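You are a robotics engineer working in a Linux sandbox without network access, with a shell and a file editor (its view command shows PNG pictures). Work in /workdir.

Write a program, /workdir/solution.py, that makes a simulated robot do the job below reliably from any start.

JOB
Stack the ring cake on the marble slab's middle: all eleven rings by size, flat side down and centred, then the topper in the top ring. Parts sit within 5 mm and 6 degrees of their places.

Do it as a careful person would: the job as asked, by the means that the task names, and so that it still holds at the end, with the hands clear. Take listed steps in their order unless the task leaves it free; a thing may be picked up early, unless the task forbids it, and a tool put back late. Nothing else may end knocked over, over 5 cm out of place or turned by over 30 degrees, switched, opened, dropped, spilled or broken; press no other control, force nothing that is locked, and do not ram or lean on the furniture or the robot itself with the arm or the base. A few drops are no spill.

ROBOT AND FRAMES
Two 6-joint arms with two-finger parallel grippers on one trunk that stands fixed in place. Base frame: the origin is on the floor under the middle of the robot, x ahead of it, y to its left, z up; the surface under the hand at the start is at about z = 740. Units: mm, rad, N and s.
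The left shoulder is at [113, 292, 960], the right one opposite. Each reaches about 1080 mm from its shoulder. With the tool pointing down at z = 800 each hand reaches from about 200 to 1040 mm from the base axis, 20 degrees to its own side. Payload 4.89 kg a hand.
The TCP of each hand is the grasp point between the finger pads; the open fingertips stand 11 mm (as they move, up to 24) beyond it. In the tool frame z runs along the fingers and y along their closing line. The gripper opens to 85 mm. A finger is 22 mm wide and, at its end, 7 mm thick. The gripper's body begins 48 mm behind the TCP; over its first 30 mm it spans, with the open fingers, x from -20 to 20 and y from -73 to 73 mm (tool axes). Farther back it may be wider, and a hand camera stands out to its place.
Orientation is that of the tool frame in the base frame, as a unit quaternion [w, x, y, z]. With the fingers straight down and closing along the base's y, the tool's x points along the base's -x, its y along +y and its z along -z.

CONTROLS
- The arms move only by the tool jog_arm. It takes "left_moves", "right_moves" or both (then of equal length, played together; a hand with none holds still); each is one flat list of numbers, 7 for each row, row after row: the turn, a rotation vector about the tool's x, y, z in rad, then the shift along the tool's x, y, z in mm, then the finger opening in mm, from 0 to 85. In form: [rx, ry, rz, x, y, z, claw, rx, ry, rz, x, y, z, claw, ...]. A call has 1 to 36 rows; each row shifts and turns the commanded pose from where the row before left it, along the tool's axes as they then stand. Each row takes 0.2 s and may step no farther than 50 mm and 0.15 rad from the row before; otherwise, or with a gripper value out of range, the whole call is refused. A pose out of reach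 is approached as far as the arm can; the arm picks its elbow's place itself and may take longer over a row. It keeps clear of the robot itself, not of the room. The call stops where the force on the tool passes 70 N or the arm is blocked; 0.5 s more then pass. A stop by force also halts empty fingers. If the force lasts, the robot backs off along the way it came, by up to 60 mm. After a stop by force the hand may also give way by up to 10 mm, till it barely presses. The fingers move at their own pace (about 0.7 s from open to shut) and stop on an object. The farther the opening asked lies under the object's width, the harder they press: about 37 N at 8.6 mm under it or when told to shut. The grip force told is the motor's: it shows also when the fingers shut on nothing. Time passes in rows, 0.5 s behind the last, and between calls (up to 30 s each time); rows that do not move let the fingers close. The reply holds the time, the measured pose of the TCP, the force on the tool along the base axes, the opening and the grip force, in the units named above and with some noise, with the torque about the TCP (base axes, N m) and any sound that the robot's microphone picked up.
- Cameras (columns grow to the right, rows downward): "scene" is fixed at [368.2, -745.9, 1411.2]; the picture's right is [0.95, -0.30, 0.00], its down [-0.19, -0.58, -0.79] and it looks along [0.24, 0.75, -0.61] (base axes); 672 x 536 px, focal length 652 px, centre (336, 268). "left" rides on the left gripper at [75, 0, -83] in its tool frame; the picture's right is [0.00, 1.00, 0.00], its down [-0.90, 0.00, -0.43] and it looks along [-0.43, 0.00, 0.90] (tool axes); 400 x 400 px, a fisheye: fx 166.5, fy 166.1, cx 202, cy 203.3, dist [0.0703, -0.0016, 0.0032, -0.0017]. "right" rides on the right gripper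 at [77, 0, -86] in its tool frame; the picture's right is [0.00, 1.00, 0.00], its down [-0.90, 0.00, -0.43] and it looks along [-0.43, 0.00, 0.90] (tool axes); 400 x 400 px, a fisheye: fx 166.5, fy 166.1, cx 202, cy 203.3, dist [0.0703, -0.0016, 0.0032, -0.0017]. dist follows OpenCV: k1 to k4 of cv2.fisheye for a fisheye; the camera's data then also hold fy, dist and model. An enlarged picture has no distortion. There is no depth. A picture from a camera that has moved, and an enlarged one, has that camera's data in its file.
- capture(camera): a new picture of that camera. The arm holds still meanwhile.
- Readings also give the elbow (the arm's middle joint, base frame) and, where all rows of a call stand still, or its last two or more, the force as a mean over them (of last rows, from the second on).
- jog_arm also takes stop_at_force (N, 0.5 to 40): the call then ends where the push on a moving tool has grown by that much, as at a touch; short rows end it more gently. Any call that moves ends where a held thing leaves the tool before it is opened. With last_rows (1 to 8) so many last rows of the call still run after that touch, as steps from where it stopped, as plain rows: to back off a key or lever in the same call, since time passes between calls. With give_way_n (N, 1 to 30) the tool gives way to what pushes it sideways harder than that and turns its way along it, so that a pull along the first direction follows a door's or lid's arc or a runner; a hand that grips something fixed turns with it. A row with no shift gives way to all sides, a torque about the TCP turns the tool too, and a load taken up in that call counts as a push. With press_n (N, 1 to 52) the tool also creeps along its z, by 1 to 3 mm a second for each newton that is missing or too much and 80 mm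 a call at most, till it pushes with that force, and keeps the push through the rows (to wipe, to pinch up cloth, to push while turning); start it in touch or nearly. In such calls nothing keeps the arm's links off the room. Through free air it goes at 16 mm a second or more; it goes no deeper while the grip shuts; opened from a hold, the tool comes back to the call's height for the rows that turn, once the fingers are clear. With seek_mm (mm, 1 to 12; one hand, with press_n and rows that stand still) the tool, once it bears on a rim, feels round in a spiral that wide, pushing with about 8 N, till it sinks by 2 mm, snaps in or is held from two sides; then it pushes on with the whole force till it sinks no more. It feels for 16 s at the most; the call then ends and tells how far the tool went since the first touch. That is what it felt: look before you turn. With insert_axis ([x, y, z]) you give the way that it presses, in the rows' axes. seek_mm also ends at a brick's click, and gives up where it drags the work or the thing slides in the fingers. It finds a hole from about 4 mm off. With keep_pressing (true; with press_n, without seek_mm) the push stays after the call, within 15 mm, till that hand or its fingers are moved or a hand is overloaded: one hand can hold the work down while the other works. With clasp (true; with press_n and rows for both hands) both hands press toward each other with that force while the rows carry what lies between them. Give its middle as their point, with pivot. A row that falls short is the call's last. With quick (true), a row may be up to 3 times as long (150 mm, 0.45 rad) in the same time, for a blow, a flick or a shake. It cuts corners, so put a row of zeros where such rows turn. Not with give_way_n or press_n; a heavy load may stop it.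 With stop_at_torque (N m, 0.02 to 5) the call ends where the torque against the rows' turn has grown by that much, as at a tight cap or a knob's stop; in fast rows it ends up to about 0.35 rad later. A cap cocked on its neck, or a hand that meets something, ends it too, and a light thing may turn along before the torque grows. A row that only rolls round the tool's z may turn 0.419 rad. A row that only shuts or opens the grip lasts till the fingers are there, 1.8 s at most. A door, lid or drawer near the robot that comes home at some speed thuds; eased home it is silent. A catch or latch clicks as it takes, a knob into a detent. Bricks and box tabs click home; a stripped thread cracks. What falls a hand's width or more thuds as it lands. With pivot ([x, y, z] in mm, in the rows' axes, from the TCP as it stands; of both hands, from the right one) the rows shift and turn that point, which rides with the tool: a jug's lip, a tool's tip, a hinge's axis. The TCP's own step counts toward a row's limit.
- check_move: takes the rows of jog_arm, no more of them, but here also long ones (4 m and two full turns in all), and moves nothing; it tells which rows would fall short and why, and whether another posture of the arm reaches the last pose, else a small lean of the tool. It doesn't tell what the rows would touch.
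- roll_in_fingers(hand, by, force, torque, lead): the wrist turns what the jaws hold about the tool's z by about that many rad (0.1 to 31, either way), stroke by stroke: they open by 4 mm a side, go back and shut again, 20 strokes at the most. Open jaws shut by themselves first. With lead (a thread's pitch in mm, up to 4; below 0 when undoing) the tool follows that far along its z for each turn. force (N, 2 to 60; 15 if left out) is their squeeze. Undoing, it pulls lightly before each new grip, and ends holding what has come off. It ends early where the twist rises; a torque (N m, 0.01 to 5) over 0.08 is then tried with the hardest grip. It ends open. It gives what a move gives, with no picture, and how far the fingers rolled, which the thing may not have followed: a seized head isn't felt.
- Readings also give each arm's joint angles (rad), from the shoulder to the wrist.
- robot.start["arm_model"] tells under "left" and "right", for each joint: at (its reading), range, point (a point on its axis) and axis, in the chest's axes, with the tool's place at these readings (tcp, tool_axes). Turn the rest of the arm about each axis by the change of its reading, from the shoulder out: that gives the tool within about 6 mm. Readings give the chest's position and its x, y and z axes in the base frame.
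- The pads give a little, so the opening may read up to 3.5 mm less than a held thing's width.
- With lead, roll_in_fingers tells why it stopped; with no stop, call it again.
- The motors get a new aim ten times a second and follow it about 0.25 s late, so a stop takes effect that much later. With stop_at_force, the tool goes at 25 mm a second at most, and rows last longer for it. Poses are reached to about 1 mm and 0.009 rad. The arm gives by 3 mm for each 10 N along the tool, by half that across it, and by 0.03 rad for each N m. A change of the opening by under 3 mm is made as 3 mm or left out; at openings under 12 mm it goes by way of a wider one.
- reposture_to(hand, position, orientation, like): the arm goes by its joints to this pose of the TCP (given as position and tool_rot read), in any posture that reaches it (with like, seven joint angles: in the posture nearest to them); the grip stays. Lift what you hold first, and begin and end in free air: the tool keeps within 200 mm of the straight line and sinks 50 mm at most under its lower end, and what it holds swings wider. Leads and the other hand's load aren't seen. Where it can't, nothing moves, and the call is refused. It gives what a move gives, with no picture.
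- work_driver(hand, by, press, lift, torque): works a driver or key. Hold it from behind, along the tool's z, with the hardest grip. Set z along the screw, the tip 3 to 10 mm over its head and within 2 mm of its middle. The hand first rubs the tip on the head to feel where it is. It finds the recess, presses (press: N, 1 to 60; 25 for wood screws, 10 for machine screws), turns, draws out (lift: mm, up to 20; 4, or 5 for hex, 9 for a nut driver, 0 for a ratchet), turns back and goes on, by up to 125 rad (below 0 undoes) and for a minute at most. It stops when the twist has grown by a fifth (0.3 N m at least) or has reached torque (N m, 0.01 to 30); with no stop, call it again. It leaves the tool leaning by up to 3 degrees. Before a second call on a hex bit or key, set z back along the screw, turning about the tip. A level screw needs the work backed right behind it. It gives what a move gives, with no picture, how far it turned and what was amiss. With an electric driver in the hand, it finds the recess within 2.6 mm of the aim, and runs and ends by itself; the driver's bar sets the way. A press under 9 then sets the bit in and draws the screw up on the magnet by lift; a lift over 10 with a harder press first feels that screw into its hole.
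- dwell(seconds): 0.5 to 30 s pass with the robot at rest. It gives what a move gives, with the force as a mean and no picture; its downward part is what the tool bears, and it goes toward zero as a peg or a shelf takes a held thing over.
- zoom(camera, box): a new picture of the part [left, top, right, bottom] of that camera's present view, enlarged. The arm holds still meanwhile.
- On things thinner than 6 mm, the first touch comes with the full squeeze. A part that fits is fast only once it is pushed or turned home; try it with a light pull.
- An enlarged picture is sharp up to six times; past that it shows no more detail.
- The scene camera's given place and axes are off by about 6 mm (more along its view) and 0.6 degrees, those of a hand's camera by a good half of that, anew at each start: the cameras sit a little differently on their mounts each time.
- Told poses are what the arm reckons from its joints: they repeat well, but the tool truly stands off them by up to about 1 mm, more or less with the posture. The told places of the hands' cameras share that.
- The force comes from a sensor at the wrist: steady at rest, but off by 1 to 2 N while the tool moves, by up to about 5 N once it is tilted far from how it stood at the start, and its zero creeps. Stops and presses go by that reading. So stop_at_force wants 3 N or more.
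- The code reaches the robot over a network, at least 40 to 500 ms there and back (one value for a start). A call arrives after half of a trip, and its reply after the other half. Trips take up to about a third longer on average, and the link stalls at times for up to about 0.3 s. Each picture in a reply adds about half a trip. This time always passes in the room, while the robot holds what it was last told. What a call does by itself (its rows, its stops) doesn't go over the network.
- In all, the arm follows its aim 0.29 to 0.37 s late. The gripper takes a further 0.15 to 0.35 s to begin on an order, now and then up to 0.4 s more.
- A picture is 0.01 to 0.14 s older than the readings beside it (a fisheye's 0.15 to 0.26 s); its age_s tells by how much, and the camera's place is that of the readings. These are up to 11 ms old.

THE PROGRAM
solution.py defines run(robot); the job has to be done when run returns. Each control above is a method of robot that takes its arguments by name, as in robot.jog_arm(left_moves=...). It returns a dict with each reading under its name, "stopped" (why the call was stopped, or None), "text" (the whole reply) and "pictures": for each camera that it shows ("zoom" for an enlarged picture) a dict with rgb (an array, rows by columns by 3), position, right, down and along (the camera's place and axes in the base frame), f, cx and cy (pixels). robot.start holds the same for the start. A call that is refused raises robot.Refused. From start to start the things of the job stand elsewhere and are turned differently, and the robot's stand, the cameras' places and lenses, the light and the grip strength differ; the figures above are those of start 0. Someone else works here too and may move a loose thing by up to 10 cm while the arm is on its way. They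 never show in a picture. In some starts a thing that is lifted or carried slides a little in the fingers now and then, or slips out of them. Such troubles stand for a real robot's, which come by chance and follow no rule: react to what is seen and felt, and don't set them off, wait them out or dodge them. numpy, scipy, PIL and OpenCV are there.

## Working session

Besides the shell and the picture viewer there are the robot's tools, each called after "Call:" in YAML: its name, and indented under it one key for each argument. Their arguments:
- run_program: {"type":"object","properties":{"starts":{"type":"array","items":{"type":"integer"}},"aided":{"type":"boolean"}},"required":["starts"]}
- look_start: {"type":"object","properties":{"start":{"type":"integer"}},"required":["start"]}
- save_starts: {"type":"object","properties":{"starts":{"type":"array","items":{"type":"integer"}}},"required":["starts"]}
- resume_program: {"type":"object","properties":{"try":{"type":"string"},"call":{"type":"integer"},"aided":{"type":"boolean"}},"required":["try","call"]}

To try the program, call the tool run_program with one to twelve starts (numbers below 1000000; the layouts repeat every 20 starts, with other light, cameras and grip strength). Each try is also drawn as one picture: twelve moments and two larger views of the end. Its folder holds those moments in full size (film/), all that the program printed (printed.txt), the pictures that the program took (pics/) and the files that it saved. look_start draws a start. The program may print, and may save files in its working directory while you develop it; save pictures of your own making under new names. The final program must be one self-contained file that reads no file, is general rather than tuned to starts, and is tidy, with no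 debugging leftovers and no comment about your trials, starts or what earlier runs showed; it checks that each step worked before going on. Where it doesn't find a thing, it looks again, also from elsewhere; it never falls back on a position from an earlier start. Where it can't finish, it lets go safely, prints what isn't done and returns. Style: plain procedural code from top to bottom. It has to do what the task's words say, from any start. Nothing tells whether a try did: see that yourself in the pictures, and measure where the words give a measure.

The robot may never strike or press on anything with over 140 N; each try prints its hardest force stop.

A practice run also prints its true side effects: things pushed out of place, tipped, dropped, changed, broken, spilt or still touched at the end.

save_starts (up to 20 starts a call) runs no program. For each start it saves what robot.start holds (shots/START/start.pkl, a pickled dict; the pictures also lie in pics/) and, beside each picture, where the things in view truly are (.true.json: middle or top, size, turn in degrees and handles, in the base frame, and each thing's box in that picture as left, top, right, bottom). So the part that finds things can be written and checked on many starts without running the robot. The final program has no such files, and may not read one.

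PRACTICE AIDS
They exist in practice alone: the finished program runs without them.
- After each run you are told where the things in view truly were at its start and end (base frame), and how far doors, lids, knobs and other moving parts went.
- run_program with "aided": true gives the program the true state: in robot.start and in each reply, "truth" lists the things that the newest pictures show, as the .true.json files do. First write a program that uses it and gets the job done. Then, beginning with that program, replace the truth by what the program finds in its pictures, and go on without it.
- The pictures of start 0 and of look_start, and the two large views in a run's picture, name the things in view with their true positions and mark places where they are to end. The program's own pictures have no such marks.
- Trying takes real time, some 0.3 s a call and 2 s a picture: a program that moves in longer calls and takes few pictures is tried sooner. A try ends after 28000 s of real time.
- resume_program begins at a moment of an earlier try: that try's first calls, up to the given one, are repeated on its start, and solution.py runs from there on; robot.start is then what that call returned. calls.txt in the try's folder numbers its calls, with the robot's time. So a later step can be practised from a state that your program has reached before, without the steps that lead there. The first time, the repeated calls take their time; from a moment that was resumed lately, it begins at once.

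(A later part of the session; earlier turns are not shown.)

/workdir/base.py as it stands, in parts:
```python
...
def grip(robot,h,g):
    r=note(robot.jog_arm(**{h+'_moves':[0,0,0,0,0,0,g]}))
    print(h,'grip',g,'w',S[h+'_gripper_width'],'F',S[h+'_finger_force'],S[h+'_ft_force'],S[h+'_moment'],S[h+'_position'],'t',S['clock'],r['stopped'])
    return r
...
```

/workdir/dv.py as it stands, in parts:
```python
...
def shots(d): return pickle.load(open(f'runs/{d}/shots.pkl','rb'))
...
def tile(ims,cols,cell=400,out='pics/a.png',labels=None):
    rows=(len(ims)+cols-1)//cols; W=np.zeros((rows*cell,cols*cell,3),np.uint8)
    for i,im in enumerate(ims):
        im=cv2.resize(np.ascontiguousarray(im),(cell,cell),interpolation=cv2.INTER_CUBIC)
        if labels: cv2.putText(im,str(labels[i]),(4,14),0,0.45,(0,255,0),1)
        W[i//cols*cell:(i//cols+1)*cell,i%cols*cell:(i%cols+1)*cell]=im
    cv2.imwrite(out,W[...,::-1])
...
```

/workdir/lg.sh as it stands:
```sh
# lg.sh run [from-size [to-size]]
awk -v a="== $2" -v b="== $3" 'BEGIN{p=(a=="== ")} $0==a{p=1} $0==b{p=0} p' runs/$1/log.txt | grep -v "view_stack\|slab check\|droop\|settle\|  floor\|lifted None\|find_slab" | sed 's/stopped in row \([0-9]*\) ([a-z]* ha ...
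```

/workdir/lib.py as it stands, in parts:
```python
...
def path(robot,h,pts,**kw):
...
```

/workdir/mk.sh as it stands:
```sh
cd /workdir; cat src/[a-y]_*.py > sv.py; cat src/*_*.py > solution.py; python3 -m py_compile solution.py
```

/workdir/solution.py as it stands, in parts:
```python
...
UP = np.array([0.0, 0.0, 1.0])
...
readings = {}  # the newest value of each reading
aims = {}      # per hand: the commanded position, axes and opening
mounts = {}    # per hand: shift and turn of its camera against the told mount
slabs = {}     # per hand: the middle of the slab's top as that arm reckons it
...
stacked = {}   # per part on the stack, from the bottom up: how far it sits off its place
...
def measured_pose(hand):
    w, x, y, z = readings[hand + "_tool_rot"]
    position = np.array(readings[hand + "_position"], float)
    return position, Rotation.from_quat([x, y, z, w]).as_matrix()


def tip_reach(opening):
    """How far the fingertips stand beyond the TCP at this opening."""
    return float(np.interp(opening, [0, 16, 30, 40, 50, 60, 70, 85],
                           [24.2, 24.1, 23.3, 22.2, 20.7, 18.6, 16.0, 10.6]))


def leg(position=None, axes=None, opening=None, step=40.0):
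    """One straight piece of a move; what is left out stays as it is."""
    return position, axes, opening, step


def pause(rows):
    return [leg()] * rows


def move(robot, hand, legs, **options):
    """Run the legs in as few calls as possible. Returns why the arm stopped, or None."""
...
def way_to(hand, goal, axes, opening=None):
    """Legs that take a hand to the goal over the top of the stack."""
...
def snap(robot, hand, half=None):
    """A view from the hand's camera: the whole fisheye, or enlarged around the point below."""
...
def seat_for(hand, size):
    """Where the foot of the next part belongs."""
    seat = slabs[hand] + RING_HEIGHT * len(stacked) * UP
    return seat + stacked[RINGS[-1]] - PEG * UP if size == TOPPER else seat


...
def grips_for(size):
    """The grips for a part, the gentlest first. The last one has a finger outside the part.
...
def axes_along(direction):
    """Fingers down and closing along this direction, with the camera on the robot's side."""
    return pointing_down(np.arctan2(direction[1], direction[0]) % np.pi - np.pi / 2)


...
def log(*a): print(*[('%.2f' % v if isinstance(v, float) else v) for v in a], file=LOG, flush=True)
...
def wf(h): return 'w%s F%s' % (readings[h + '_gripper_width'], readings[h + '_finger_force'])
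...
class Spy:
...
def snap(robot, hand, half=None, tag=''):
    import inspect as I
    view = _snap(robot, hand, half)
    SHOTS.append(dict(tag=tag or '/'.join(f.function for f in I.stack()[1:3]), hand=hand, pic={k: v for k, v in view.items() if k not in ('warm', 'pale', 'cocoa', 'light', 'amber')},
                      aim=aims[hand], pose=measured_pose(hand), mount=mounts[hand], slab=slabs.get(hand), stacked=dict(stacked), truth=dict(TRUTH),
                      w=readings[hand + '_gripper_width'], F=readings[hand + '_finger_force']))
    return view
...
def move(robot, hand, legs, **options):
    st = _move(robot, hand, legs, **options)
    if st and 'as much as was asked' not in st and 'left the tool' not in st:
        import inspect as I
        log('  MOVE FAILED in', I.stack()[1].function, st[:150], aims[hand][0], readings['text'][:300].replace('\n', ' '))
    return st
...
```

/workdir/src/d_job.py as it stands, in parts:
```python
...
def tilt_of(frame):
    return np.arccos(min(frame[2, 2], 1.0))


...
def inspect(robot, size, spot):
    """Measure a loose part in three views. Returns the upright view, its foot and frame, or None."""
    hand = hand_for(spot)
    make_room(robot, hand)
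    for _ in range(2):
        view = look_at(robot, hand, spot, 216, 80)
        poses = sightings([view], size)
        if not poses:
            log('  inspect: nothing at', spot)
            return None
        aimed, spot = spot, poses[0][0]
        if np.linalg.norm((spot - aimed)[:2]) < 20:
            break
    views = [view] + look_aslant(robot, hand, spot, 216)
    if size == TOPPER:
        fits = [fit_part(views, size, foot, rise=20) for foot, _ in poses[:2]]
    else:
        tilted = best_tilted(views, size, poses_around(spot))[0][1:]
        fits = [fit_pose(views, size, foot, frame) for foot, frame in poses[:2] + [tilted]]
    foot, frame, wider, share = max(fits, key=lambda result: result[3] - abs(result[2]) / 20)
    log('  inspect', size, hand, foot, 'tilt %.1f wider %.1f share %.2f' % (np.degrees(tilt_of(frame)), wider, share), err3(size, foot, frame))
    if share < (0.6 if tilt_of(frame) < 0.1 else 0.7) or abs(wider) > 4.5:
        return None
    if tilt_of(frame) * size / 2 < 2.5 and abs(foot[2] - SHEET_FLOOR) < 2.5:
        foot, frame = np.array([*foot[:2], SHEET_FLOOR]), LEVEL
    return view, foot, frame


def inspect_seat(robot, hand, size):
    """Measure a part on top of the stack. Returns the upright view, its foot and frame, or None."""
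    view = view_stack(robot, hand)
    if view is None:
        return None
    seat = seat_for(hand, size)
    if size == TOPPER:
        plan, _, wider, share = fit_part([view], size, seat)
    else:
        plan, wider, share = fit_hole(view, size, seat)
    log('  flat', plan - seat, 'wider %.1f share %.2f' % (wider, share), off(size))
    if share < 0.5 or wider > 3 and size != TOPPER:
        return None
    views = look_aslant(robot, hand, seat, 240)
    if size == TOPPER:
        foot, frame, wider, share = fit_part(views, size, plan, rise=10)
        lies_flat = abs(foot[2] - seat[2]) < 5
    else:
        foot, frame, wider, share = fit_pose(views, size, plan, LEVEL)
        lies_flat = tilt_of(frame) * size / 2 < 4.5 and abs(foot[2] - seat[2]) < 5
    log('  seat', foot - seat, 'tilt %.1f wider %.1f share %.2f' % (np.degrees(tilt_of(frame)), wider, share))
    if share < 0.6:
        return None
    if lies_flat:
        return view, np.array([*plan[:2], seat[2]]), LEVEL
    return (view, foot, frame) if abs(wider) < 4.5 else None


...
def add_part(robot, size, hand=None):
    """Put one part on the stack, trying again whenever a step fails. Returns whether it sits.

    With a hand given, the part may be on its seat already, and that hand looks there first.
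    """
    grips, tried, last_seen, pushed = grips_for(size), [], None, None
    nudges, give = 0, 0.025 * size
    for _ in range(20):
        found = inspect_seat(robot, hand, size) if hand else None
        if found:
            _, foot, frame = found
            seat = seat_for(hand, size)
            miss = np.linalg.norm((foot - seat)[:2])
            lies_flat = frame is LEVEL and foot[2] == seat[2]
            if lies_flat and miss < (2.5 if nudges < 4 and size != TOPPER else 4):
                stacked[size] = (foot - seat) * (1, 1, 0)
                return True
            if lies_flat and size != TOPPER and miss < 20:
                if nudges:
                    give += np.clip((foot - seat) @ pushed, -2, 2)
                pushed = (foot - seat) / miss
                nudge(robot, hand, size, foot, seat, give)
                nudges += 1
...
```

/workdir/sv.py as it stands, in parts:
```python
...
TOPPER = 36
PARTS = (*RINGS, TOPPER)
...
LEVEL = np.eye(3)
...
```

```bash
cd /workdir; sh lg.sh 043_start14 110 | grep -v squeeze | head -32 | cut -c1-110; echo; sh lg.sh 043_start17 60 | tail -18| cut -c1-110; python3 - <<'E'
import cv2,numpy as np
ims=[cv2.imread(f'/workdir/runs/043_start{k}/film.png')[600:1000,60:580] for k in (14,15,17)]
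cv2.imwrite('/workdir/pics/a.png',np.hstack(ims))
E
```

```text
== 110
 inspect 110 right [ 714. -272. 743.5] tilt 0.3 wider 0.8 share 1.00 err [ 0.1 -1.1 -0.5] tt 0
 last spread dir -90 ph -3 [ 1. -0.2 0. ] wider 0.1 share 0.74 err [ 1.1 -1.2]
 held true [ 0.1 -1. 11.7] tilt 0 
 is_held [-0. -2.4 -1.4] share 0.77
 INJECTED drop at row 8 of 18
 over None w68.6 F0.1 true [-110.5 -75.5 113.7] tilt 11 off [110. -76.] z [738.0, 777.0] tilt 11
 down None [0. 0. 0.] [-0.5, 0.6, 1.1] w68.6 F0.1
 flat [-3.5 3.2 0. ] wider 6.3 share 1.00 off [110. -76.] z [738.0, 777.0] tilt 11
 inspect 110 right [ 683.2 -140.9 748.8] tilt 10.3 wider 0.6 share 1.00 err [-0.7 -0.8 -1.3] tt 11
 RECHECK
 flat [-3.6 3.3 0. ] wider 0.5 share 1.00 off [-4. 3.] z [806.0, 822.0] tilt 0
 seat [-3.5 3. -0.8] tilt 0.6 wider 0.4 share 0.96
 nudged None [0.1, 0.3, 1.4]
 flat [13.3 3.5 0. ] wider -3.8 share 0.68 off [14. 4.] z [790.0, 806.0] tilt 0
 seat [ 14. 3.7 -17. ] tilt 1.1 wider 0.3 share 0.94
 last spread dir 90 ph -10 [ 1. -0.7 -0. ] wider 0.7 share 0.51 err [ 0.6 -1.7]
 held true [ 0.6 -2.9 43.1] tilt 0 
 is_held [ 2.6 -1.8 0.5] share 0.14
 PUT BACK
 down stopped in row 8 (right hand): the force on the tool changed by as much as was asked; the commanded pose
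 flat [12.7 0.7 0. ] wider -3.7 share 0.71 off [14. 1.] z [790.0, 806.0] tilt 0
 seat [ 13.5 0.5 -16.6] tilt 0.9 wider 0.2 share 0.96
 last spread dir 80 ph 2 [ 0.6 -0.6 0. ] wider 0.3 share 0.52 err [-0.2 -1.6]
 held true [-0.6 -1.4 9.6] tilt 0 
 is_held [ 0.1 -3.2 -0.5] share 0.62
 INJECTED drop at row 0 of 7
 over None w80.0 F0.1 true [-12.4 0.7 55.2] tilt 0 off [12. -2.] z [790.0, 806.0] tilt 0
 down None [0. 0. 0.] [-0.5, 0.3, 1.2] w80.0 F0.0
 flat [11.2 -1.6 0. ] wider -3.7 share 0.76 off [12. -2.] z [790.0, 806.0] tilt 0
 seat [ 12. -1.9 -17.1] tilt 0.7 wider 0.5 share 0.96
 last spread dir 70 ph -10 [ 1. -0.9 0. ] wider 1.5 share 0.48 err [ 0.6 -1.5]

 INJECTED drop at row 14 of 22
 over None w52.8 F0.1 true [-86.3 -25. 184.5] tilt 53 off [ 14. -90.] z [738.0, 799.0] tilt 53
 down None [0. 0. 0.] [0.0, -0.3, -0.2] w52.8 F0.2
 flat [-1.9 1.1 0. ] wider 7.6 share 1.00 off [ 14. -90.] z [738.0, 799.0] tilt 53
 inspect: nothing at [ 840.2 -337.6 744. ]
 inspect 60 left [769.8 -2.6 781. ] tilt 21.6 wider 1.2 share 0.38 err [ 12.2 105. 20.4] tt 53
 inspect 60 left [745.7 -49.4 741.5] tilt 19.7 wider 3.8 share 0.27 err [-10.1 57. -19. ] tt 53
 inspect 60 right [ 755.4 -103.4 762.7] tilt 51.7 wider 0.0 share 0.56 err [ 1. -0.7 -0.4] tt 53
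 inspect 60 right [ 755.7 -103.4 761.8] tilt 52.2 wider 0.3 share 0.63 err [ 1.2 -0.6 -1.2] tt 53
 inspect 60 right [ 755.5 -103.6 762.6] tilt 51.5 wider -0.1 share 0.54 err [ 1. -0.9 -0.5] tt 53
 inspect 60 left [691.1 -10.8 740.7] tilt 21.9 wider -2.3 share 0.36 err [-61.5 100. -19.9] tt 53
 inspect 60 left [723.5 1.2 758.3] tilt 21.4 wider -1.6 share 0.39 err [-34.3 111.1 -2.3] tt 53
 inspect 60 right [ 755.7 -103.1 761.9] tilt 52.0 wider 0.3 share 0.54 err [ 1.3 -0.4 -1.2] tt 53
 inspect 60 right [ 755.7 -103.1 762.1] tilt 52.4 wider 0.4 share 0.56 err [ 1.2 -0.4 -1. ] tt 53
 inspect 60 left [710.6 34.4 798.8] tilt 61.8 wider -5.1 share 0.33 err [-50.1 147.5 34.6] tt 53
 inspect 60 right [ 755.5 -103.2 762.3] tilt 52.3 wider 0.3 share 0.60 err [ 1.1 -0.5 -0.9] tt 53
GAVE UP 60
clock 1213.60 pictures 210
```

View /workdir/pics/a.png

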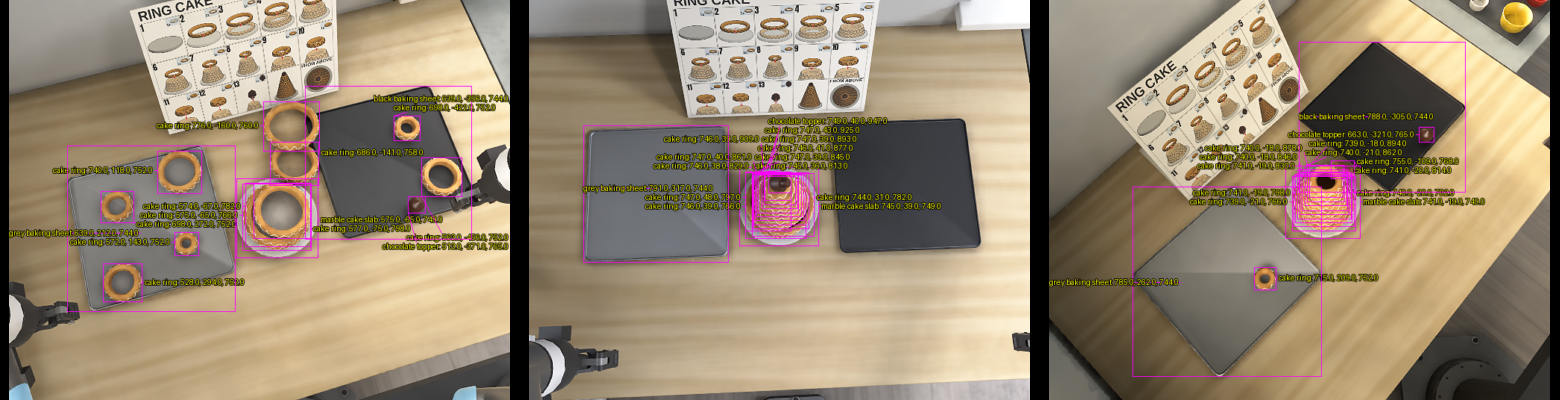

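```bash
cd /workdir; cat > t32.py <<'E'
from dv import *
import sys
S=shots(sys.argv[1]); size=int(sys.argv[2]); k=[i for i,s in enumerate(S) if PARTS[min(len(s['stacked']),11)]==size][0]+int(sys.argv[3]); n=int(sys.argv[4])
for i in range(k,k+n):
    s=S[i]; print(i,s['tag'],' '.join('%d:%s t%s'%(d,np.subtract(s['truth'][d]['centre'],s['truth']['marble']['centre']).astype(int),s['truth'][d]['tilt']) for d in (size,size+10,size+20,size+30) if d in s['truth']))
tile([S[i]['pic']['rgb'] for i in range(k,k+n)],4,350,labels=['%d %s'%(i,S[i]['tag']) for i in range(k,k+n)])
E
python3 t32.py 043_start14 110 5 12; grep -n "" runs/043_start14/calls.txt | sed -n '1,3p'
```

```text
51 over 110:[110 -76   9] t11 120:[-4  3 65] t0 130:[-2  3 49] t0 140:[-2 -2 33] t0
52 look_at/view_stack 110:[110 -76   9] t11 120:[-4  3 65] t0 130:[-2  3 49] t0 140:[-2 -2 33] t0
53 look_at/inspect 110:[110 -76   9] t11 120:[-4  3 65] t0 130:[-2  3 49] t0 140:[-2 -2 33] t0
54 look_at/inspect 110:[110 -76   9] t11 120:[-4  3 65] t0 130:[-2  3 49] t0 140:[-2 -2 33] t0
55 look_at/look_aslant 110:[110 -76   9] t11 120:[-4  3 65] t0 130:[-2  3 49] t0 140:[-2 -2 33] t0
56 look_at/look_aslant 110:[110 -76   9] t11 120:[-4  3 65] t0 130:[-2  3 49] t0 140:[-2 -2 33] t0
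57 look_at/view_stack 110:[110 -76   9] t11 120:[-4  3 65] t0 130:[-2  3 49] t0 140:[-2 -2 33] t0
58 look_at/look_aslant 110:[110 -76   9] t11 120:[-4  3 65] t0 130:[-2  3 49] t0 140:[-2 -2 33] t0
59 look_at/look_aslant 110:[110 -76   9] t11 120:[-4  3 65] t0 130:[-2  3 49] t0 140:[-2 -2 33] t0
60 look_at/view_stack 110:[111 -75   9] t11 120:[14  4 49] t0 130:[201 -95  11] t11 140:[ 0 -1 33] t0
61 look_at/look_aslant 110:[111 -75   9] t11 120:[14  4 49] t0 130:[201 -95  11] t11 140:[ 0 -1 33] t0
62 look_at/look_aslant 110:[111 -75   9] t11 120:[14  4 49] t0 130:[201 -95  11] t11 140:[ 0 -1 33] t0
1:1 2.2 s jog_arm
2:2 5.5 s jog_arm
3:3 5.8 s capture
```

View /workdir/pics/a.png

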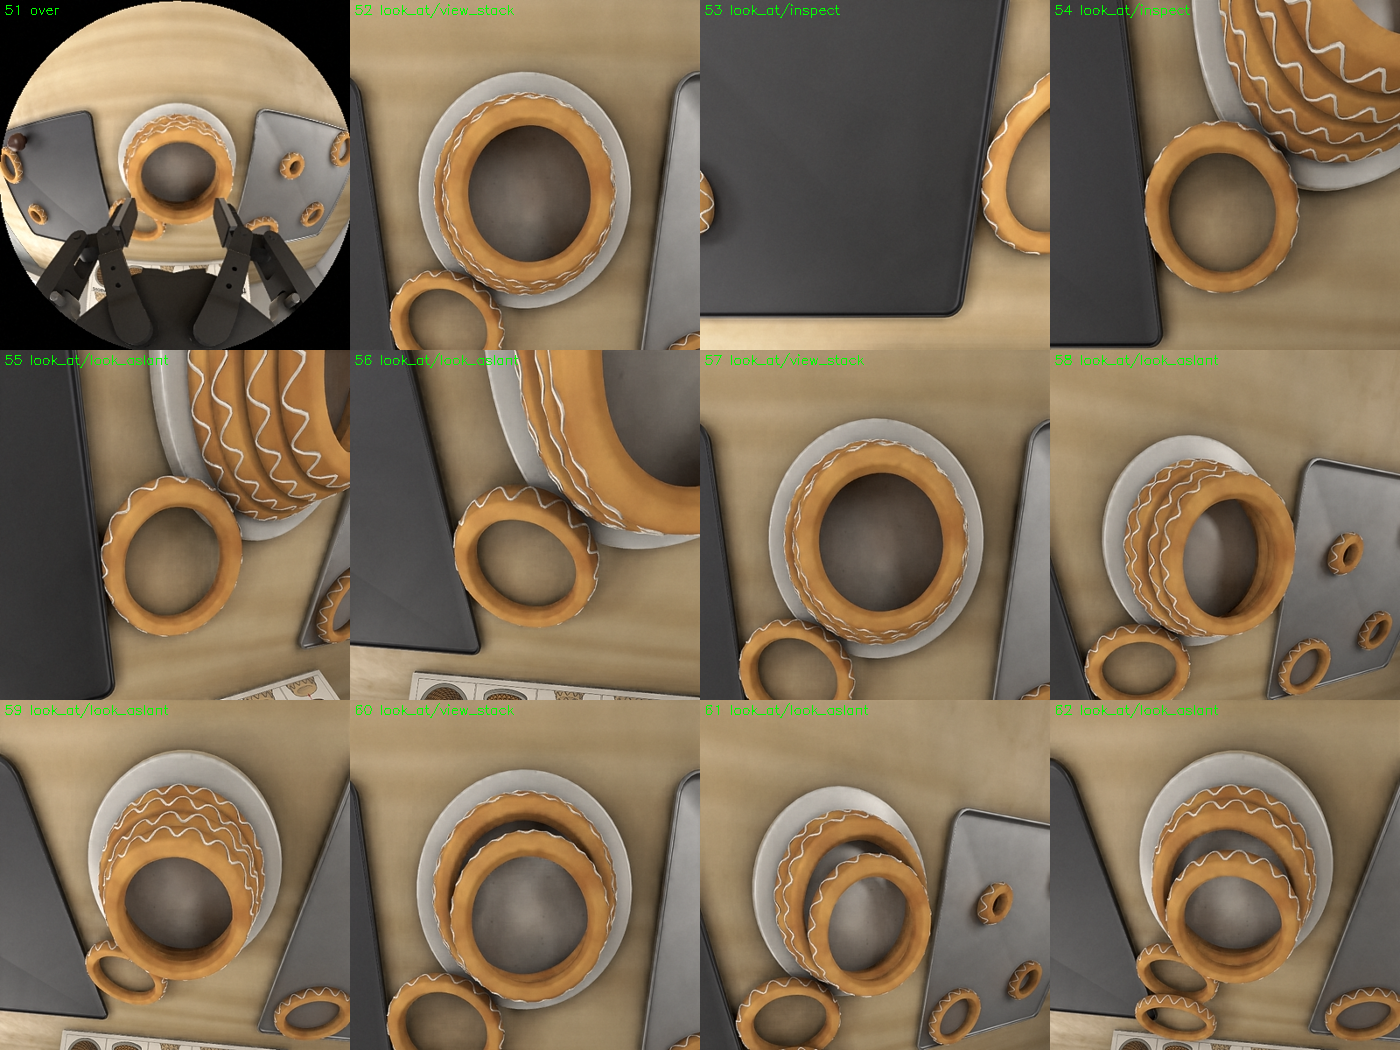

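```bash
cd /workdir; awk '/capture|zoom/{n++} n>=59 && n<=61{print n, $0}' runs/043_start14/calls.txt; python3 - <<'E'
import sys; sys.path.insert(0,'/workdir')
from dv import *
S=shots('043_start14'); s=S[59]; print(s['hand'], repr(s['slab'].tolist()), s['aim'], S[57]['truth'][120], S[57]['truth'][130])
E
grep -A6 RECHECK runs/043_start14/log.txt | head -8
```

```text
59 180 364.1 s zoom
59 181 367.4 s jog_arm
60 182 367.6 s zoom
60 183 370.7 s jog_arm
60 184 372.7 s jog_arm
60 185 375.4 s jog_arm
60 186 377.1 s jog_arm
60 187 380.2 s jog_arm
61 188 380.6 s zoom
61 189 383.6 s jog_arm
right [574.5444153519917, -65.61516643976985, 758.0] (array([567.2, -40.6, 976.7]), array([[-0.9,  0. ,  0.5],
       [-0. ,  1. , -0.1],
       [-0.5, -0.1, -0.9]]), 85) {'name': 'cake ring', 'centre': [571.0, -62.0, 814.0], 'size': [120.0, 120.0, 16.0], 'yaw': -149.0, 'tilt': 0, 'foot_top_z': [806.0, 822.0]} {'name': 'cake ring', 'centre': [573.0, -62.0, 798.0], 'size': [130.0, 130.0, 16.0], 'yaw': 171.0, 'tilt': 0, 'foot_top_z': [790.0, 806.0]}
  RECHECK
  view_stack [-0.2  0.1  0. ] 0.94 err [-0.5 -0.6]
  flat [-3.6  3.3  0. ] wider 0.5 share 1.00 off [-4.  3.] z [806.0, 822.0] tilt 0
  seat [-3.5  3.  -0.8] tilt 0.6 wider 0.4 share 0.96
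  nudged None [0.1, 0.3, 1.4]
  view_stack [ 0.1 -0.   0. ] 0.93 err [-0.4 -0.7]
  flat [13.3  3.5  0. ] wider -3.8 share 0.68 off [14.  4.] z [790.0, 806.0] tilt 0
```

```bash
cd /workdir; cat > probe16.py <<'E'
def build_cake(robot):
    hand = 'right'; size = 120; give = 3.0
    slabs[hand] = np.array([574.544, -65.615, 758.0]); stacked.update(dict.fromkeys((150, 140, 130), np.zeros(3)))
    aims[hand] = (*measured_pose(hand), 85.0)
    seat = seat_for(hand, size); foot = seat + [-3.6, 3.3, 0]
    def note(t):
        snap(robot, hand); log(t, readings['stopped'], readings[hand + '_ft_force'], wf(hand), aims[hand][0], [TRUTH[d]['centre'] for d in (120, 130, 140) if d in TRUTH])
    opening = grips_for(size)[-1]["clear"]; grip = grips_for(size)[-1]
    outward = (foot - seat) / np.linalg.norm(foot - seat)
    level = (4 + tip_reach(opening)) * UP
    start = foot + grip["offset"] * outward + level
    end = seat + ((size - opening) / 2 - give) * outward + level
    move(robot, hand, way_to(hand, start + 20 * UP, axes_along(outward), opening) + pause(1)); note('above')
    move(robot, hand, [leg(start, step=4)], stop_at_force=4); note('down')
    move(robot, hand, [leg(end, step=2), leg(), leg(end + 3 * outward)]); note('pushed')
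    move(robot, hand, [leg(aims[hand][0] + 40 * UP, step=12)]); note('up')
def run(robot):
    readings.update(robot.start); mounts['right'] = np.zeros(6); build_cake(Spy(robot)); pickle.dump(SHOTS, open('shots.pkl', 'wb'))
E
sh mk.sh; cat probe16.py >> solution.py
```

```text
(no output)
```

Call:
resume_program:
  try: "043_start14"
  call: 181
  aided: true

```text
start 14: the program ran to its end; ended at 378 s after 8 calls; force stops 0; side effects: none; picture: runs/044_start14/film.png
truly, at the start (base frame, mm): marble cake slab middle [575.0, -65.0, 749.0], turned -83.0 degrees; cake ring middle [698.0, 272.0, 752.0], turned 89.0 degrees; cake ring middle [698.0, -421.0, 752.0], turned 130.0 degrees; cake ring middle [572.0, 143.0, 752.0], turned 169.0 degrees; cake ring middle [568.0, -281.0, 752.0], turned -150.0 degrees; cake ring middle [714.0, -271.0, 752.0], turned -110.0 degrees; cake ring middle [740.0, 118.0, 752.0], turned 97.0 degrees; cake ring middle [563.0, -455.0, 752.0], turned -30.0 degrees; cake ring middle [528.0, 294.0, 752.0], turned -93.0 degrees; cake ring middle [698.0, 272.0, 752.0], turned 49.0 degrees; cake ring middle [698.0, -421.0, 752.0], turned 90.0 degrees; cake ring middle [572.0, 143.0, 752.0], turned 129.0 degrees; chocolate topper middle [513.0, -371.0, 765.0], turned 90.0 degrees; black baking sheet middle [638.0, -355.0, 744.0], turned -90.0 degrees; grey baking sheet middle [639.0, 212.0, 744.0], turned -91.0 degrees; ring cake leaflet middle [935.0, -91.0, 873.0], turned -90.0 degrees
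truly, at the end (base frame, mm): marble cake slab middle [575.0, -65.0, 749.0], turned -83.0 degrees; cake ring middle [575.0, -65.0, 766.0], turned 90.0 degrees; cake ring middle [573.0, -67.0, 782.0], turned 129.0 degrees; cake ring middle [573.0, -62.0, 798.0], turned 171.0 degrees; cake ring middle [578.0, -67.0, 814.0], turned -149.0 degrees; cake ring middle [685.0, -141.0, 758.0], turned -140.0 degrees; cake ring middle [740.0, 118.0, 752.0], turned 97.0 degrees; cake ring middle [563.0, -455.0, 752.0], turned -30.0 degrees; cake ring middle [528.0, 294.0, 752.0], turned -93.0 degrees; cake ring middle [698.0, 272.0, 752.0], turned 49.0 degrees; cake ring middle [698.0, -421.0, 752.0], turned 90.0 degrees; cake ring middle [572.0, 143.0, 752.0], turned 129.0 degrees; chocolate topper middle [513.0, -371.0, 765.0], turned 90.0 degrees; grey baking sheet middle [639.0, 212.0, 744.0], turned -91.0 degrees; black baking sheet middle [638.0, -355.0, 744.0], turned -90.0 degrees; ring cake leaflet middle [935.0, -91.0, 873.0], turned -90.0 degrees
```

```bash
cd /workdir; cat runs/044*/log.txt
```

```text
above None [-0.7, 0.4, 0.6] w26.9 F0.0 [533.1 -27.6 853.5] [[571.0, -62.0, 814.0], [573.0, -62.0, 798.0], [573.0, -67.0, 782.0]]
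down None [-0.5, -0.2, 0.9] w26.9 F0.1 [533.1 -27.6 833.5] [[571.0, -62.0, 814.0], [573.0, -62.0, 798.0], [573.0, -67.0, 782.0]]
pushed None [-0.3, 0.5, 0.3] w26.9 F0.1 [540.  -34.  833.5] [[578.0, -67.0, 814.0], [573.0, -62.0, 798.0], [573.0, -67.0, 782.0]]
up None [-0.6, 0.5, 0.4] w26.9 F0.0 [540.  -34.  873.5] [[578.0, -67.0, 814.0], [573.0, -62.0, 798.0], [573.0, -67.0, 782.0]]
```

```bash
cd /workdir; cat > solution.py <<'E'
def run(robot):
    for k in range(3):
        r = robot.capture(camera='right'); print([(t['size'][0], t['centre'], t['tilt']) for t in r['truth'] if t['name']=='cake ring' and t['size'][0] in (120,130)])
    print(robot.start['text'][:600])
E
```

```text
(no output)
```

Call:
resume_program:
  try: "043_start14"
  call: 185
  aided: true

```text
start 14: the program ran to its end; ended at 377 s after 3 calls; force stops 0; side effects: none; picture: runs/045_start14/film.png
truly, at the start (base frame, mm): marble cake slab middle [575.0, -65.0, 749.0], turned -83.0 degrees; cake ring middle [698.0, 272.0, 752.0], turned 89.0 degrees; cake ring middle [698.0, -421.0, 752.0], turned 130.0 degrees; cake ring middle [572.0, 143.0, 752.0], turned 169.0 degrees; cake ring middle [568.0, -281.0, 752.0], turned -150.0 degrees; cake ring middle [714.0, -271.0, 752.0], turned -110.0 degrees; cake ring middle [740.0, 118.0, 752.0], turned 97.0 degrees; cake ring middle [563.0, -455.0, 752.0], turned -30.0 degrees; cake ring middle [528.0, 294.0, 752.0], turned -93.0 degrees; cake ring middle [698.0, 272.0, 752.0], turned 49.0 degrees; cake ring middle [698.0, -421.0, 752.0], turned 90.0 degrees; cake ring middle [572.0, 143.0, 752.0], turned 129.0 degrees; chocolate topper middle [513.0, -371.0, 765.0], turned 90.0 degrees; black baking sheet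 middle [638.0, -355.0, 744.0], turned -90.0 degrees; grey baking sheet middle [639.0, 212.0, 744.0], turned -91.0 degrees; ring cake leaflet middle [935.0, -91.0, 873.0], turned -90.0 degrees
truly, at the end (base frame, mm): marble cake slab middle [575.0, -65.0, 749.0], turned -83.0 degrees; cake ring middle [575.0, -65.0, 766.0], turned 90.0 degrees; cake ring middle [575.0, -66.0, 782.0], turned 129.0 degrees; cake ring middle [776.0, -160.0, 760.0], turned 39.0 degrees; cake ring middle [589.0, -61.0, 798.0], turned -125.0 degrees; cake ring middle [686.0, -140.0, 758.0], turned -139.0 degrees; cake ring middle [740.0, 118.0, 752.0], turned 97.0 degrees; cake ring middle [563.0, -456.0, 752.0], turned -30.0 degrees; cake ring middle [528.0, 294.0, 752.0], turned -93.0 degrees; cake ring middle [698.0, 272.0, 752.0], turned 49.0 degrees; cake ring middle [698.0, -422.0, 752.0], turned 90.0 degrees; cake ring middle [572.0, 143.0, 752.0], turned 129.0 degrees; chocolate topper middle [514.0, -371.0, 765.0], turned 90.0 degrees; grey baking sheet middle [639.0, 212.0, 744.0], turned -91.0 degrees; black baking sheet middle [639.0, -356.0, 744.0], turned -91.0 degrees; ring cake leaflet middle [935.0, -91.0, 873.0], turned -90.0 degrees
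[(130.0, [776.0, -160.0, 760.0], 11), (120.0, [589.0, -61.0, 798.0], 0)]
[(130.0, [776.0, -160.0, 760.0], 11), (120.0, [589.0, -61.0, 798.0], 0)]
[(130.0, [776.0, -160.0, 760.0], 11), (120.0, [589.0, -61.0, 798.0], 0)]
clock: 375.4
left_position: [449.5, 380.5, 998.8]
left_tool_rot: [0.003, 0.002, 1.0, -0.002]
left_ft_force: [-0.9, -0.3, -0.2]
left_moment: [0.06, -0.16, -0.01]
left_gripper_width: 85.0
left_finger_force: 0.1
left_joint angles: [-0.251, -0.244, 0.0, 2.159, 1.92, 1.567, -0.255]
left_elbow: [-38.0, 388.0, 1371.9]
right_position: [540.1, -34.5, 833.3]
right_tool_rot: [0.001, -0.401, 0.916, 0.001]
right_ft_force: [0.1, 0.3, 1.4]
right_moment: [-0.04, 0.01, 0.01]
right_gripper_width: 26.9
right_finger_force: 0.0
right_joint angles: [0.456, 0.503, 0.0, 1.784, 2.288, 1.567, -0.37]
right_elbow: [240.9
```

Call:
resume_program:
  try: "043_start14"
  call: 184
  aided: true

```text
start 14: the program ran to its end; ended at 374 s after 3 calls; force stops 0; side effects: none; picture: runs/046_start14/film.png
truly, at the start (base frame, mm): marble cake slab middle [575.0, -65.0, 749.0], turned -83.0 degrees; cake ring middle [698.0, 272.0, 752.0], turned 89.0 degrees; cake ring middle [698.0, -421.0, 752.0], turned 130.0 degrees; cake ring middle [572.0, 143.0, 752.0], turned 169.0 degrees; cake ring middle [568.0, -281.0, 752.0], turned -150.0 degrees; cake ring middle [714.0, -271.0, 752.0], turned -110.0 degrees; cake ring middle [740.0, 118.0, 752.0], turned 97.0 degrees; cake ring middle [563.0, -455.0, 752.0], turned -30.0 degrees; cake ring middle [528.0, 294.0, 752.0], turned -93.0 degrees; cake ring middle [698.0, 272.0, 752.0], turned 49.0 degrees; cake ring middle [698.0, -421.0, 752.0], turned 90.0 degrees; cake ring middle [572.0, 143.0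, 752.0], turned 129.0 degrees; chocolate topper middle [513.0, -371.0, 765.0], turned 90.0 degrees; black baking sheet middle [638.0, -355.0, 744.0], turned -90.0 degrees; grey baking sheet middle [639.0, 212.0, 744.0], turned -91.0 degrees; ring cake leaflet middle [935.0, -91.0, 873.0], turned -90.0 degrees
truly, at the end (base frame, mm): marble cake slab middle [575.0, -65.0, 749.0], turned -83.0 degrees; cake ring middle [575.0, -65.0, 766.0], turned 90.0 degrees; cake ring middle [573.0, -67.0, 782.0], turned 129.0 degrees; cake ring middle [573.0, -62.0, 798.0], turned 171.0 degrees; cake ring middle [571.0, -62.0, 814.0], turned -149.0 degrees; cake ring middle [685.0, -141.0, 758.0], turned -140.0 degrees; cake ring middle [740.0, 118.0, 752.0], turned 97.0 degrees; cake ring middle [563.0, -455.0, 752.0], turned -30.0 degrees; cake ring middle [528.0, 294.0, 752.0], turned -93.0 degrees; cake ring middle [698.0, 272.0, 752.0], turned 49.0 degrees; cake ring middle [698.0, -421.0, 752.0], turned 90.0 degrees; cake ring middle [572.0, 143.0, 752.0], turned 129.0 degrees; chocolate topper middle [513.0, -371.0, 765.0], turned 90.0 degrees; grey baking sheet middle [639.0, 212.0, 744.0], turned -91.0 degrees; black baking sheet middle [638.0, -355.0, 744.0], turned -90.0 degrees; ring cake leaflet middle [935.0, -91.0, 873.0], turned -90.0 degrees
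[(130.0, [573.0, -62.0, 798.0], 0), (120.0, [571.0, -62.0, 814.0], 0)]
[(130.0, [573.0, -62.0, 798.0], 0), (120.0, [571.0, -62.0, 814.0], 0)]
[(130.0, [573.0, -62.0, 798.0], 0), (120.0, [571.0, -62.0, 814.0], 0)]
clock: 372.7
left_position: [449.4, 380.5, 998.8]
left_tool_rot: [0.003, 0.002, 1.0, -0.002]
left_ft_force: [-0.9, -0.5, -0.1]
left_moment: [0.07, -0.15, 0.0]
left_gripper_width: 85.0
left_finger_force: 0.1
left_joint angles: [-0.251, -0.244, 0.0, 2.159, 1.92, 1.567, -0.255]
left_elbow: [-38.0, 388.0, 1371.9]
right_position: [533.4, -27.9, 833.1]
right_tool_rot: [0.001, -0.402, 0.916, 0.001]
right_ft_force: [-0.4, -0.3, 1.0]
right_moment: [0.04, -0.07, 0.01]
right_gripper_width: 26.9
right_finger_force: 0.0
right_joint angles: [0.471, 0.501, 0.0, 1.787, 2.29, 1.567, -0.356]
right_elbow: [238.9
```

```bash
cd /workdir; sh lg.sh 043_start15 36 | cut -c1-125; grep FAILED runs/043_*/log.txt | cut -c1-210; cat > t33.py <<'E'
import re,sys,glob,numpy as np
np.set_printoptions(precision=1,suppress=True)
V=lambda s:np.array([float(x) for x in s.split()])
R=[]
for f in sorted(sum([glob.glob('runs/%s_*/log.txt'%a) for a in sys.argv[1:]],[])):
    L=open(f).read().split('\n'); size=0; first=False
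    for i,l in enumerate(L):
        if l.startswith('== '): size=int(l[3:]); first=True
        if 'INJECTED' in l or 'RECHECK' in l: first=False
        m=re.match(r'  flat \[(.*?)\].*off \[(.*?)\].*tilt (\d+)',l)
        if m and L[i+1].startswith('  seat') and int(m[3])<2 and np.linalg.norm(V(m[2]))<8:
            R.append([size,first,*V(m[1])[:2],*V(re.search(r'\[(.*?)\]',L[i+1])[1])[:2],*V(m[2])]); first=False
R=np.array(R); r=R[R[:,0]>36]
for name,e in (('hole',r[:,2:4]),('pose',r[:,4:6]),('mean',(r[:,2:4]+r[:,4:6])/2)):
    d=e-r[:,6:]; n=np.linalg.norm(d,axis=1); print(name,len(d),d.mean(0),'rms %.2f'%np.sqrt((n**2).mean()),np.percentile(n,[90,99]),'slope %.2f'%((e*r[:,6:]).sum()/(r[:,6:]**2).sum()))
for s in sorted(set(R[:,0]))[::-1]:
    r=R[(R[:,0]==s)&(R[:,1]==1)]; print(int(s),np.sort(np.linalg.norm(r[:,6:],axis=1))[::-1][:14],r[:,6:].mean(0),len(r))
E
python3 t33.py 040 041 043
```

```text
== 36
 inspect 36 right [ 662.3 -270.3 741.5] tilt 0.0 wider -0.6 share 0.84 err [-0.7 0.7 -2. ] tt 0
 last around dir -85 ph 5 [ 1.5 -0.5 0. ] wider -0.5 share 0.72 err [0.8 0.2]
 held true [0.3 0.4 9.3] tilt 1 
 is_held [-2.2 0. -0.7] share 0.68
 INJECTED drop at row 9 of 23
 over None w34.1 F0.0 true [ 96.2 -221.7 223.9] tilt 138 off [ -75. -230.] z [732.0, 792.0] tilt 138
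 down None [0. 0. 0.] [1.4, -0.1, -0.5] w34.1 F0.1
 flat [-0.9 -0.6 0. ] wider -8.0 share 0.82 off [ -63. -204.] z [732.0, 792.0] tilt 138
 seat [-0.5 1.1 -0.5] tilt 0.0 wider -4.7 share 0.58
 inspect 36 right [ 703.3 -117.2 747.8] tilt 0.0 wider 0.6 share 0.51 err [-1.7 -3.2 7.3] tt 138
 inspect 36 right [ 704.2 -114.9 744.8] tilt 0.0 wider 1.3 share 0.85 err [-0.8 -0.9 4.3] tt 138
 RECHECK
 flat [ 1. -0.7 0. ] wider 0.1 share 1.00 off [ 2. -1.] z [917.0, 933.0] tilt 0
 seat [ 0.5 -1. -0.7] tilt 0.8 wider 0.0 share 1.00
 inspect 36 right [ 704.1 -114.6 744.8] tilt 0.0 wider 1.2 share 0.82 err [-0.9 -0.6 4.3] tt 138
 last around dir 0 ph -8 [-0.1 2.3 0. ] wider -1.2 share 0.77 err [-1. 1.7]
 held true [ 0.6 1.9 15.9] tilt 138 
 is_held [ 2.3 -0.2 -0.4] share 0.67
 over None w35.3 F2.8 true [-0.1 2.7 15.9] tilt 138 off [4. 0.] z [939.0, 1000.0] tilt 138
 down None [0. 0. 0.] [1.2, 0.1, 0.1] w34.7 F1.2
 flat [2.5 2.3 0. ] wider 1.0 share 0.64 off [4. 1.] z [916.0, 978.0] tilt 120
 seat [2.5 2.8 2.3] tilt 0.0 wider 0.8 share 0.73
clock 1751.70 pictures 296
runs/043_start15/log.txt:  MOVE FAILED in look_at the pose was not reached [815.8  41.8 979.4] clock: 12.7 left_position: [450.4, 379.7, 999.9] left_tool_rot: [0.0, -0.001, 1.0, 0.0] left_ft_force: [0.3, 0.1, 0
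runs/043_start15/log.txt:  MOVE FAILED in look_at the pose was not reached [ 905.8 -141.9  889.2] clock: 765.5 left_position: [449.2, 379.0, 1002.4] left_tool_rot: [-0.002, 0.0, 1.0, 0.002] left_ft_force: [0.4,
runs/043_start15/log.txt:  MOVE FAILED in look_at the pose was not reached [ 884.5 -105.9  892.2] clock: 820.2 left_position: [449.0, 379.1, 1002.5] left_tool_rot: [-0.002, 0.0, 1.0, 0.002] left_ft_force: [0.0,
runs/043_start15/log.txt:  MOVE FAILED in look_at the pose was not reached [ 884.8 -105.3  890.6] clock: 845.6 left_position: [449.3, 378.8, 1002.5] left_tool_rot: [-0.002, 0.0, 1.0, 0.002] left_ft_force: [0.7,
runs/043_start17/log.txt:  MOVE FAILED in look_at the pose was not reached [900.2 144.  906.1] clock: 544.0 left_position: [900.2, 144.0, 906.1] left_tool_rot: [0.061, -0.216, 0.958, 0.177] left_ft_force: [-1.5
hole 109 [-0.1 -0. ] rms 1.33 [1.5 4.4] slope 0.76
pose 109 [-0.5  0. ] rms 1.22 [1.8 2.9] slope 0.83
mean 109 [-0.3  0. ] rms 1.14 [1.4 3. ] slope 0.79
150 [3.6 3.2 1.4 1.4 1.4 1.  1.  1.  1.  0. ] [ 0.5 -0.4] 10
140 [6.  3.6 2.8 2.8 2.2 2.2 2.  2.  2.  1.4 1.  1. ] [-0.3 -0.8] 12
130 [2.2 2.  1.  1.  1.  0.  0. ] [-0.7 -0.4] 7
120 [2. 1. 1.] [-0.3 -1. ] 3
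110 [1.4 1. ] [-0.5 -1. ] 2
100 [1.4 1. ] [-1.   0.5] 2
90 [3.2 2.2 1.4 1. ] [-0.8 -0.2] 4
80 [2.8 2.  1.  1. ] [-0.5  0. ] 4
70 [2.2] [-2.  1.] 1
60 [1. 1.] [ 0.5 -0.5] 2
50 [2.2 1.4] [ 1.5 -1. ] 2
36 [2.] [ 0. -2.] 1
```

```bash
cd /workdir; cat > t34.py <<'E'
import re,sys,glob,numpy as np
np.set_printoptions(precision=1,suppress=True)
V=lambda s:np.array([float(x) for x in s.split()])
out={}
for f in sorted(sum([glob.glob('runs/%s_*/log.txt'%a) for a in sys.argv[1:]],[])):
    L=open(f).read().split('\n'); size=0; last=None; pend=None; n=0
    for i,l in enumerate(L):
        if l.startswith('== '): size=cur=int(l[3:]); n=0
        if 'RECHECK' in l: cur=size+10; n=0
        if l.startswith('  inspect %d'%size): cur=size
        m=re.match(r'  flat \[(.*?)\].*off \[(.*?)\]',l)
        if m:
            e,t=V(m[1])[:2],V(m[2])
            if pend is not None:
                u=pend[0]/np.linalg.norm(pend[0])
                if n==1: out.setdefault(cur,[]).append('%.0f>%.1f(%.1f)'%(pend[1]@u,t@u,e@u))
            last=(e,t); pend=None
        if 'nudged' in l: pend=last; n+=1
for k in sorted(out)[::-1]: print(k,' '.join(out[k]))
E
python3 t34.py 038 040 041 043
```

```text
150 9>-0.4(3.4) 4>-0.7(-0.7) 2>-1.7(0.5) 3>0.0(-0.0) 14>-1.5(-2.1)
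140 1>-2.2(-0.9) 1>-1.8(0.9) 9>-2.0(-2.1) 4>0.5(0.6) 2>-2.2(-1.6)
130 7>-1.6(-2.0) 3>-2.8(-2.1) -0>-1.1(2.8) 9>-1.1(-2.6)
120 3>-2.9(-2.5) 7>-2.2(-1.1) 5>-7.6(-7.4) 3>0.0(2.8) 14>0.2(0.7)
100 6>-3.0(-2.4) 4>-2.2(-2.6) 8>-1.4(-1.4) 4>2.0(1.1)
90 8>-0.8(-1.4) 4>-2.8(-2.2) 5>-3.0(-2.9)
80 7>-1.4(-0.7) 7>0.0(-0.2) 2>-2.2(-2.0)
70 4>-1.4(-0.5) 8>1.0(0.8) 4>-0.8(-0.5)
60 4>0.0(-0.4)
50 6>-1.4(-1.3) 7>-0.9(-0.5)
```

```bash
cd /workdir; python3 - <<'E'
def sub(f,a,b,n=1):
    s=open(f).read(); assert s.count(a)>=1,(f,a); open(f,'w').write(s.replace(a,b) if n==0 else s.replace(a,b,n))
f='src/d_job.py'
sub(f,'0, 0.025 * size','0, 0.012 * size')
sub(f,'miss < (2.5 if nudges < 4 and size != TOPPER else 4)','miss < (2.8 if nudges < 4 and size != TOPPER else 4)')
sub(f,'share < (0.6 if tilt_of(frame) < 0.1 else 0.7)','share < (0.6 if tilt_of(frame) < 0.6 else 0.5)')
sub(f,'np.array([*plan[:2], seat[2]]), LEVEL','np.array([*(plan + foot)[:2] / 2, seat[2]]), LEVEL')
E
sh mk.sh
```

```text
(no output)
```

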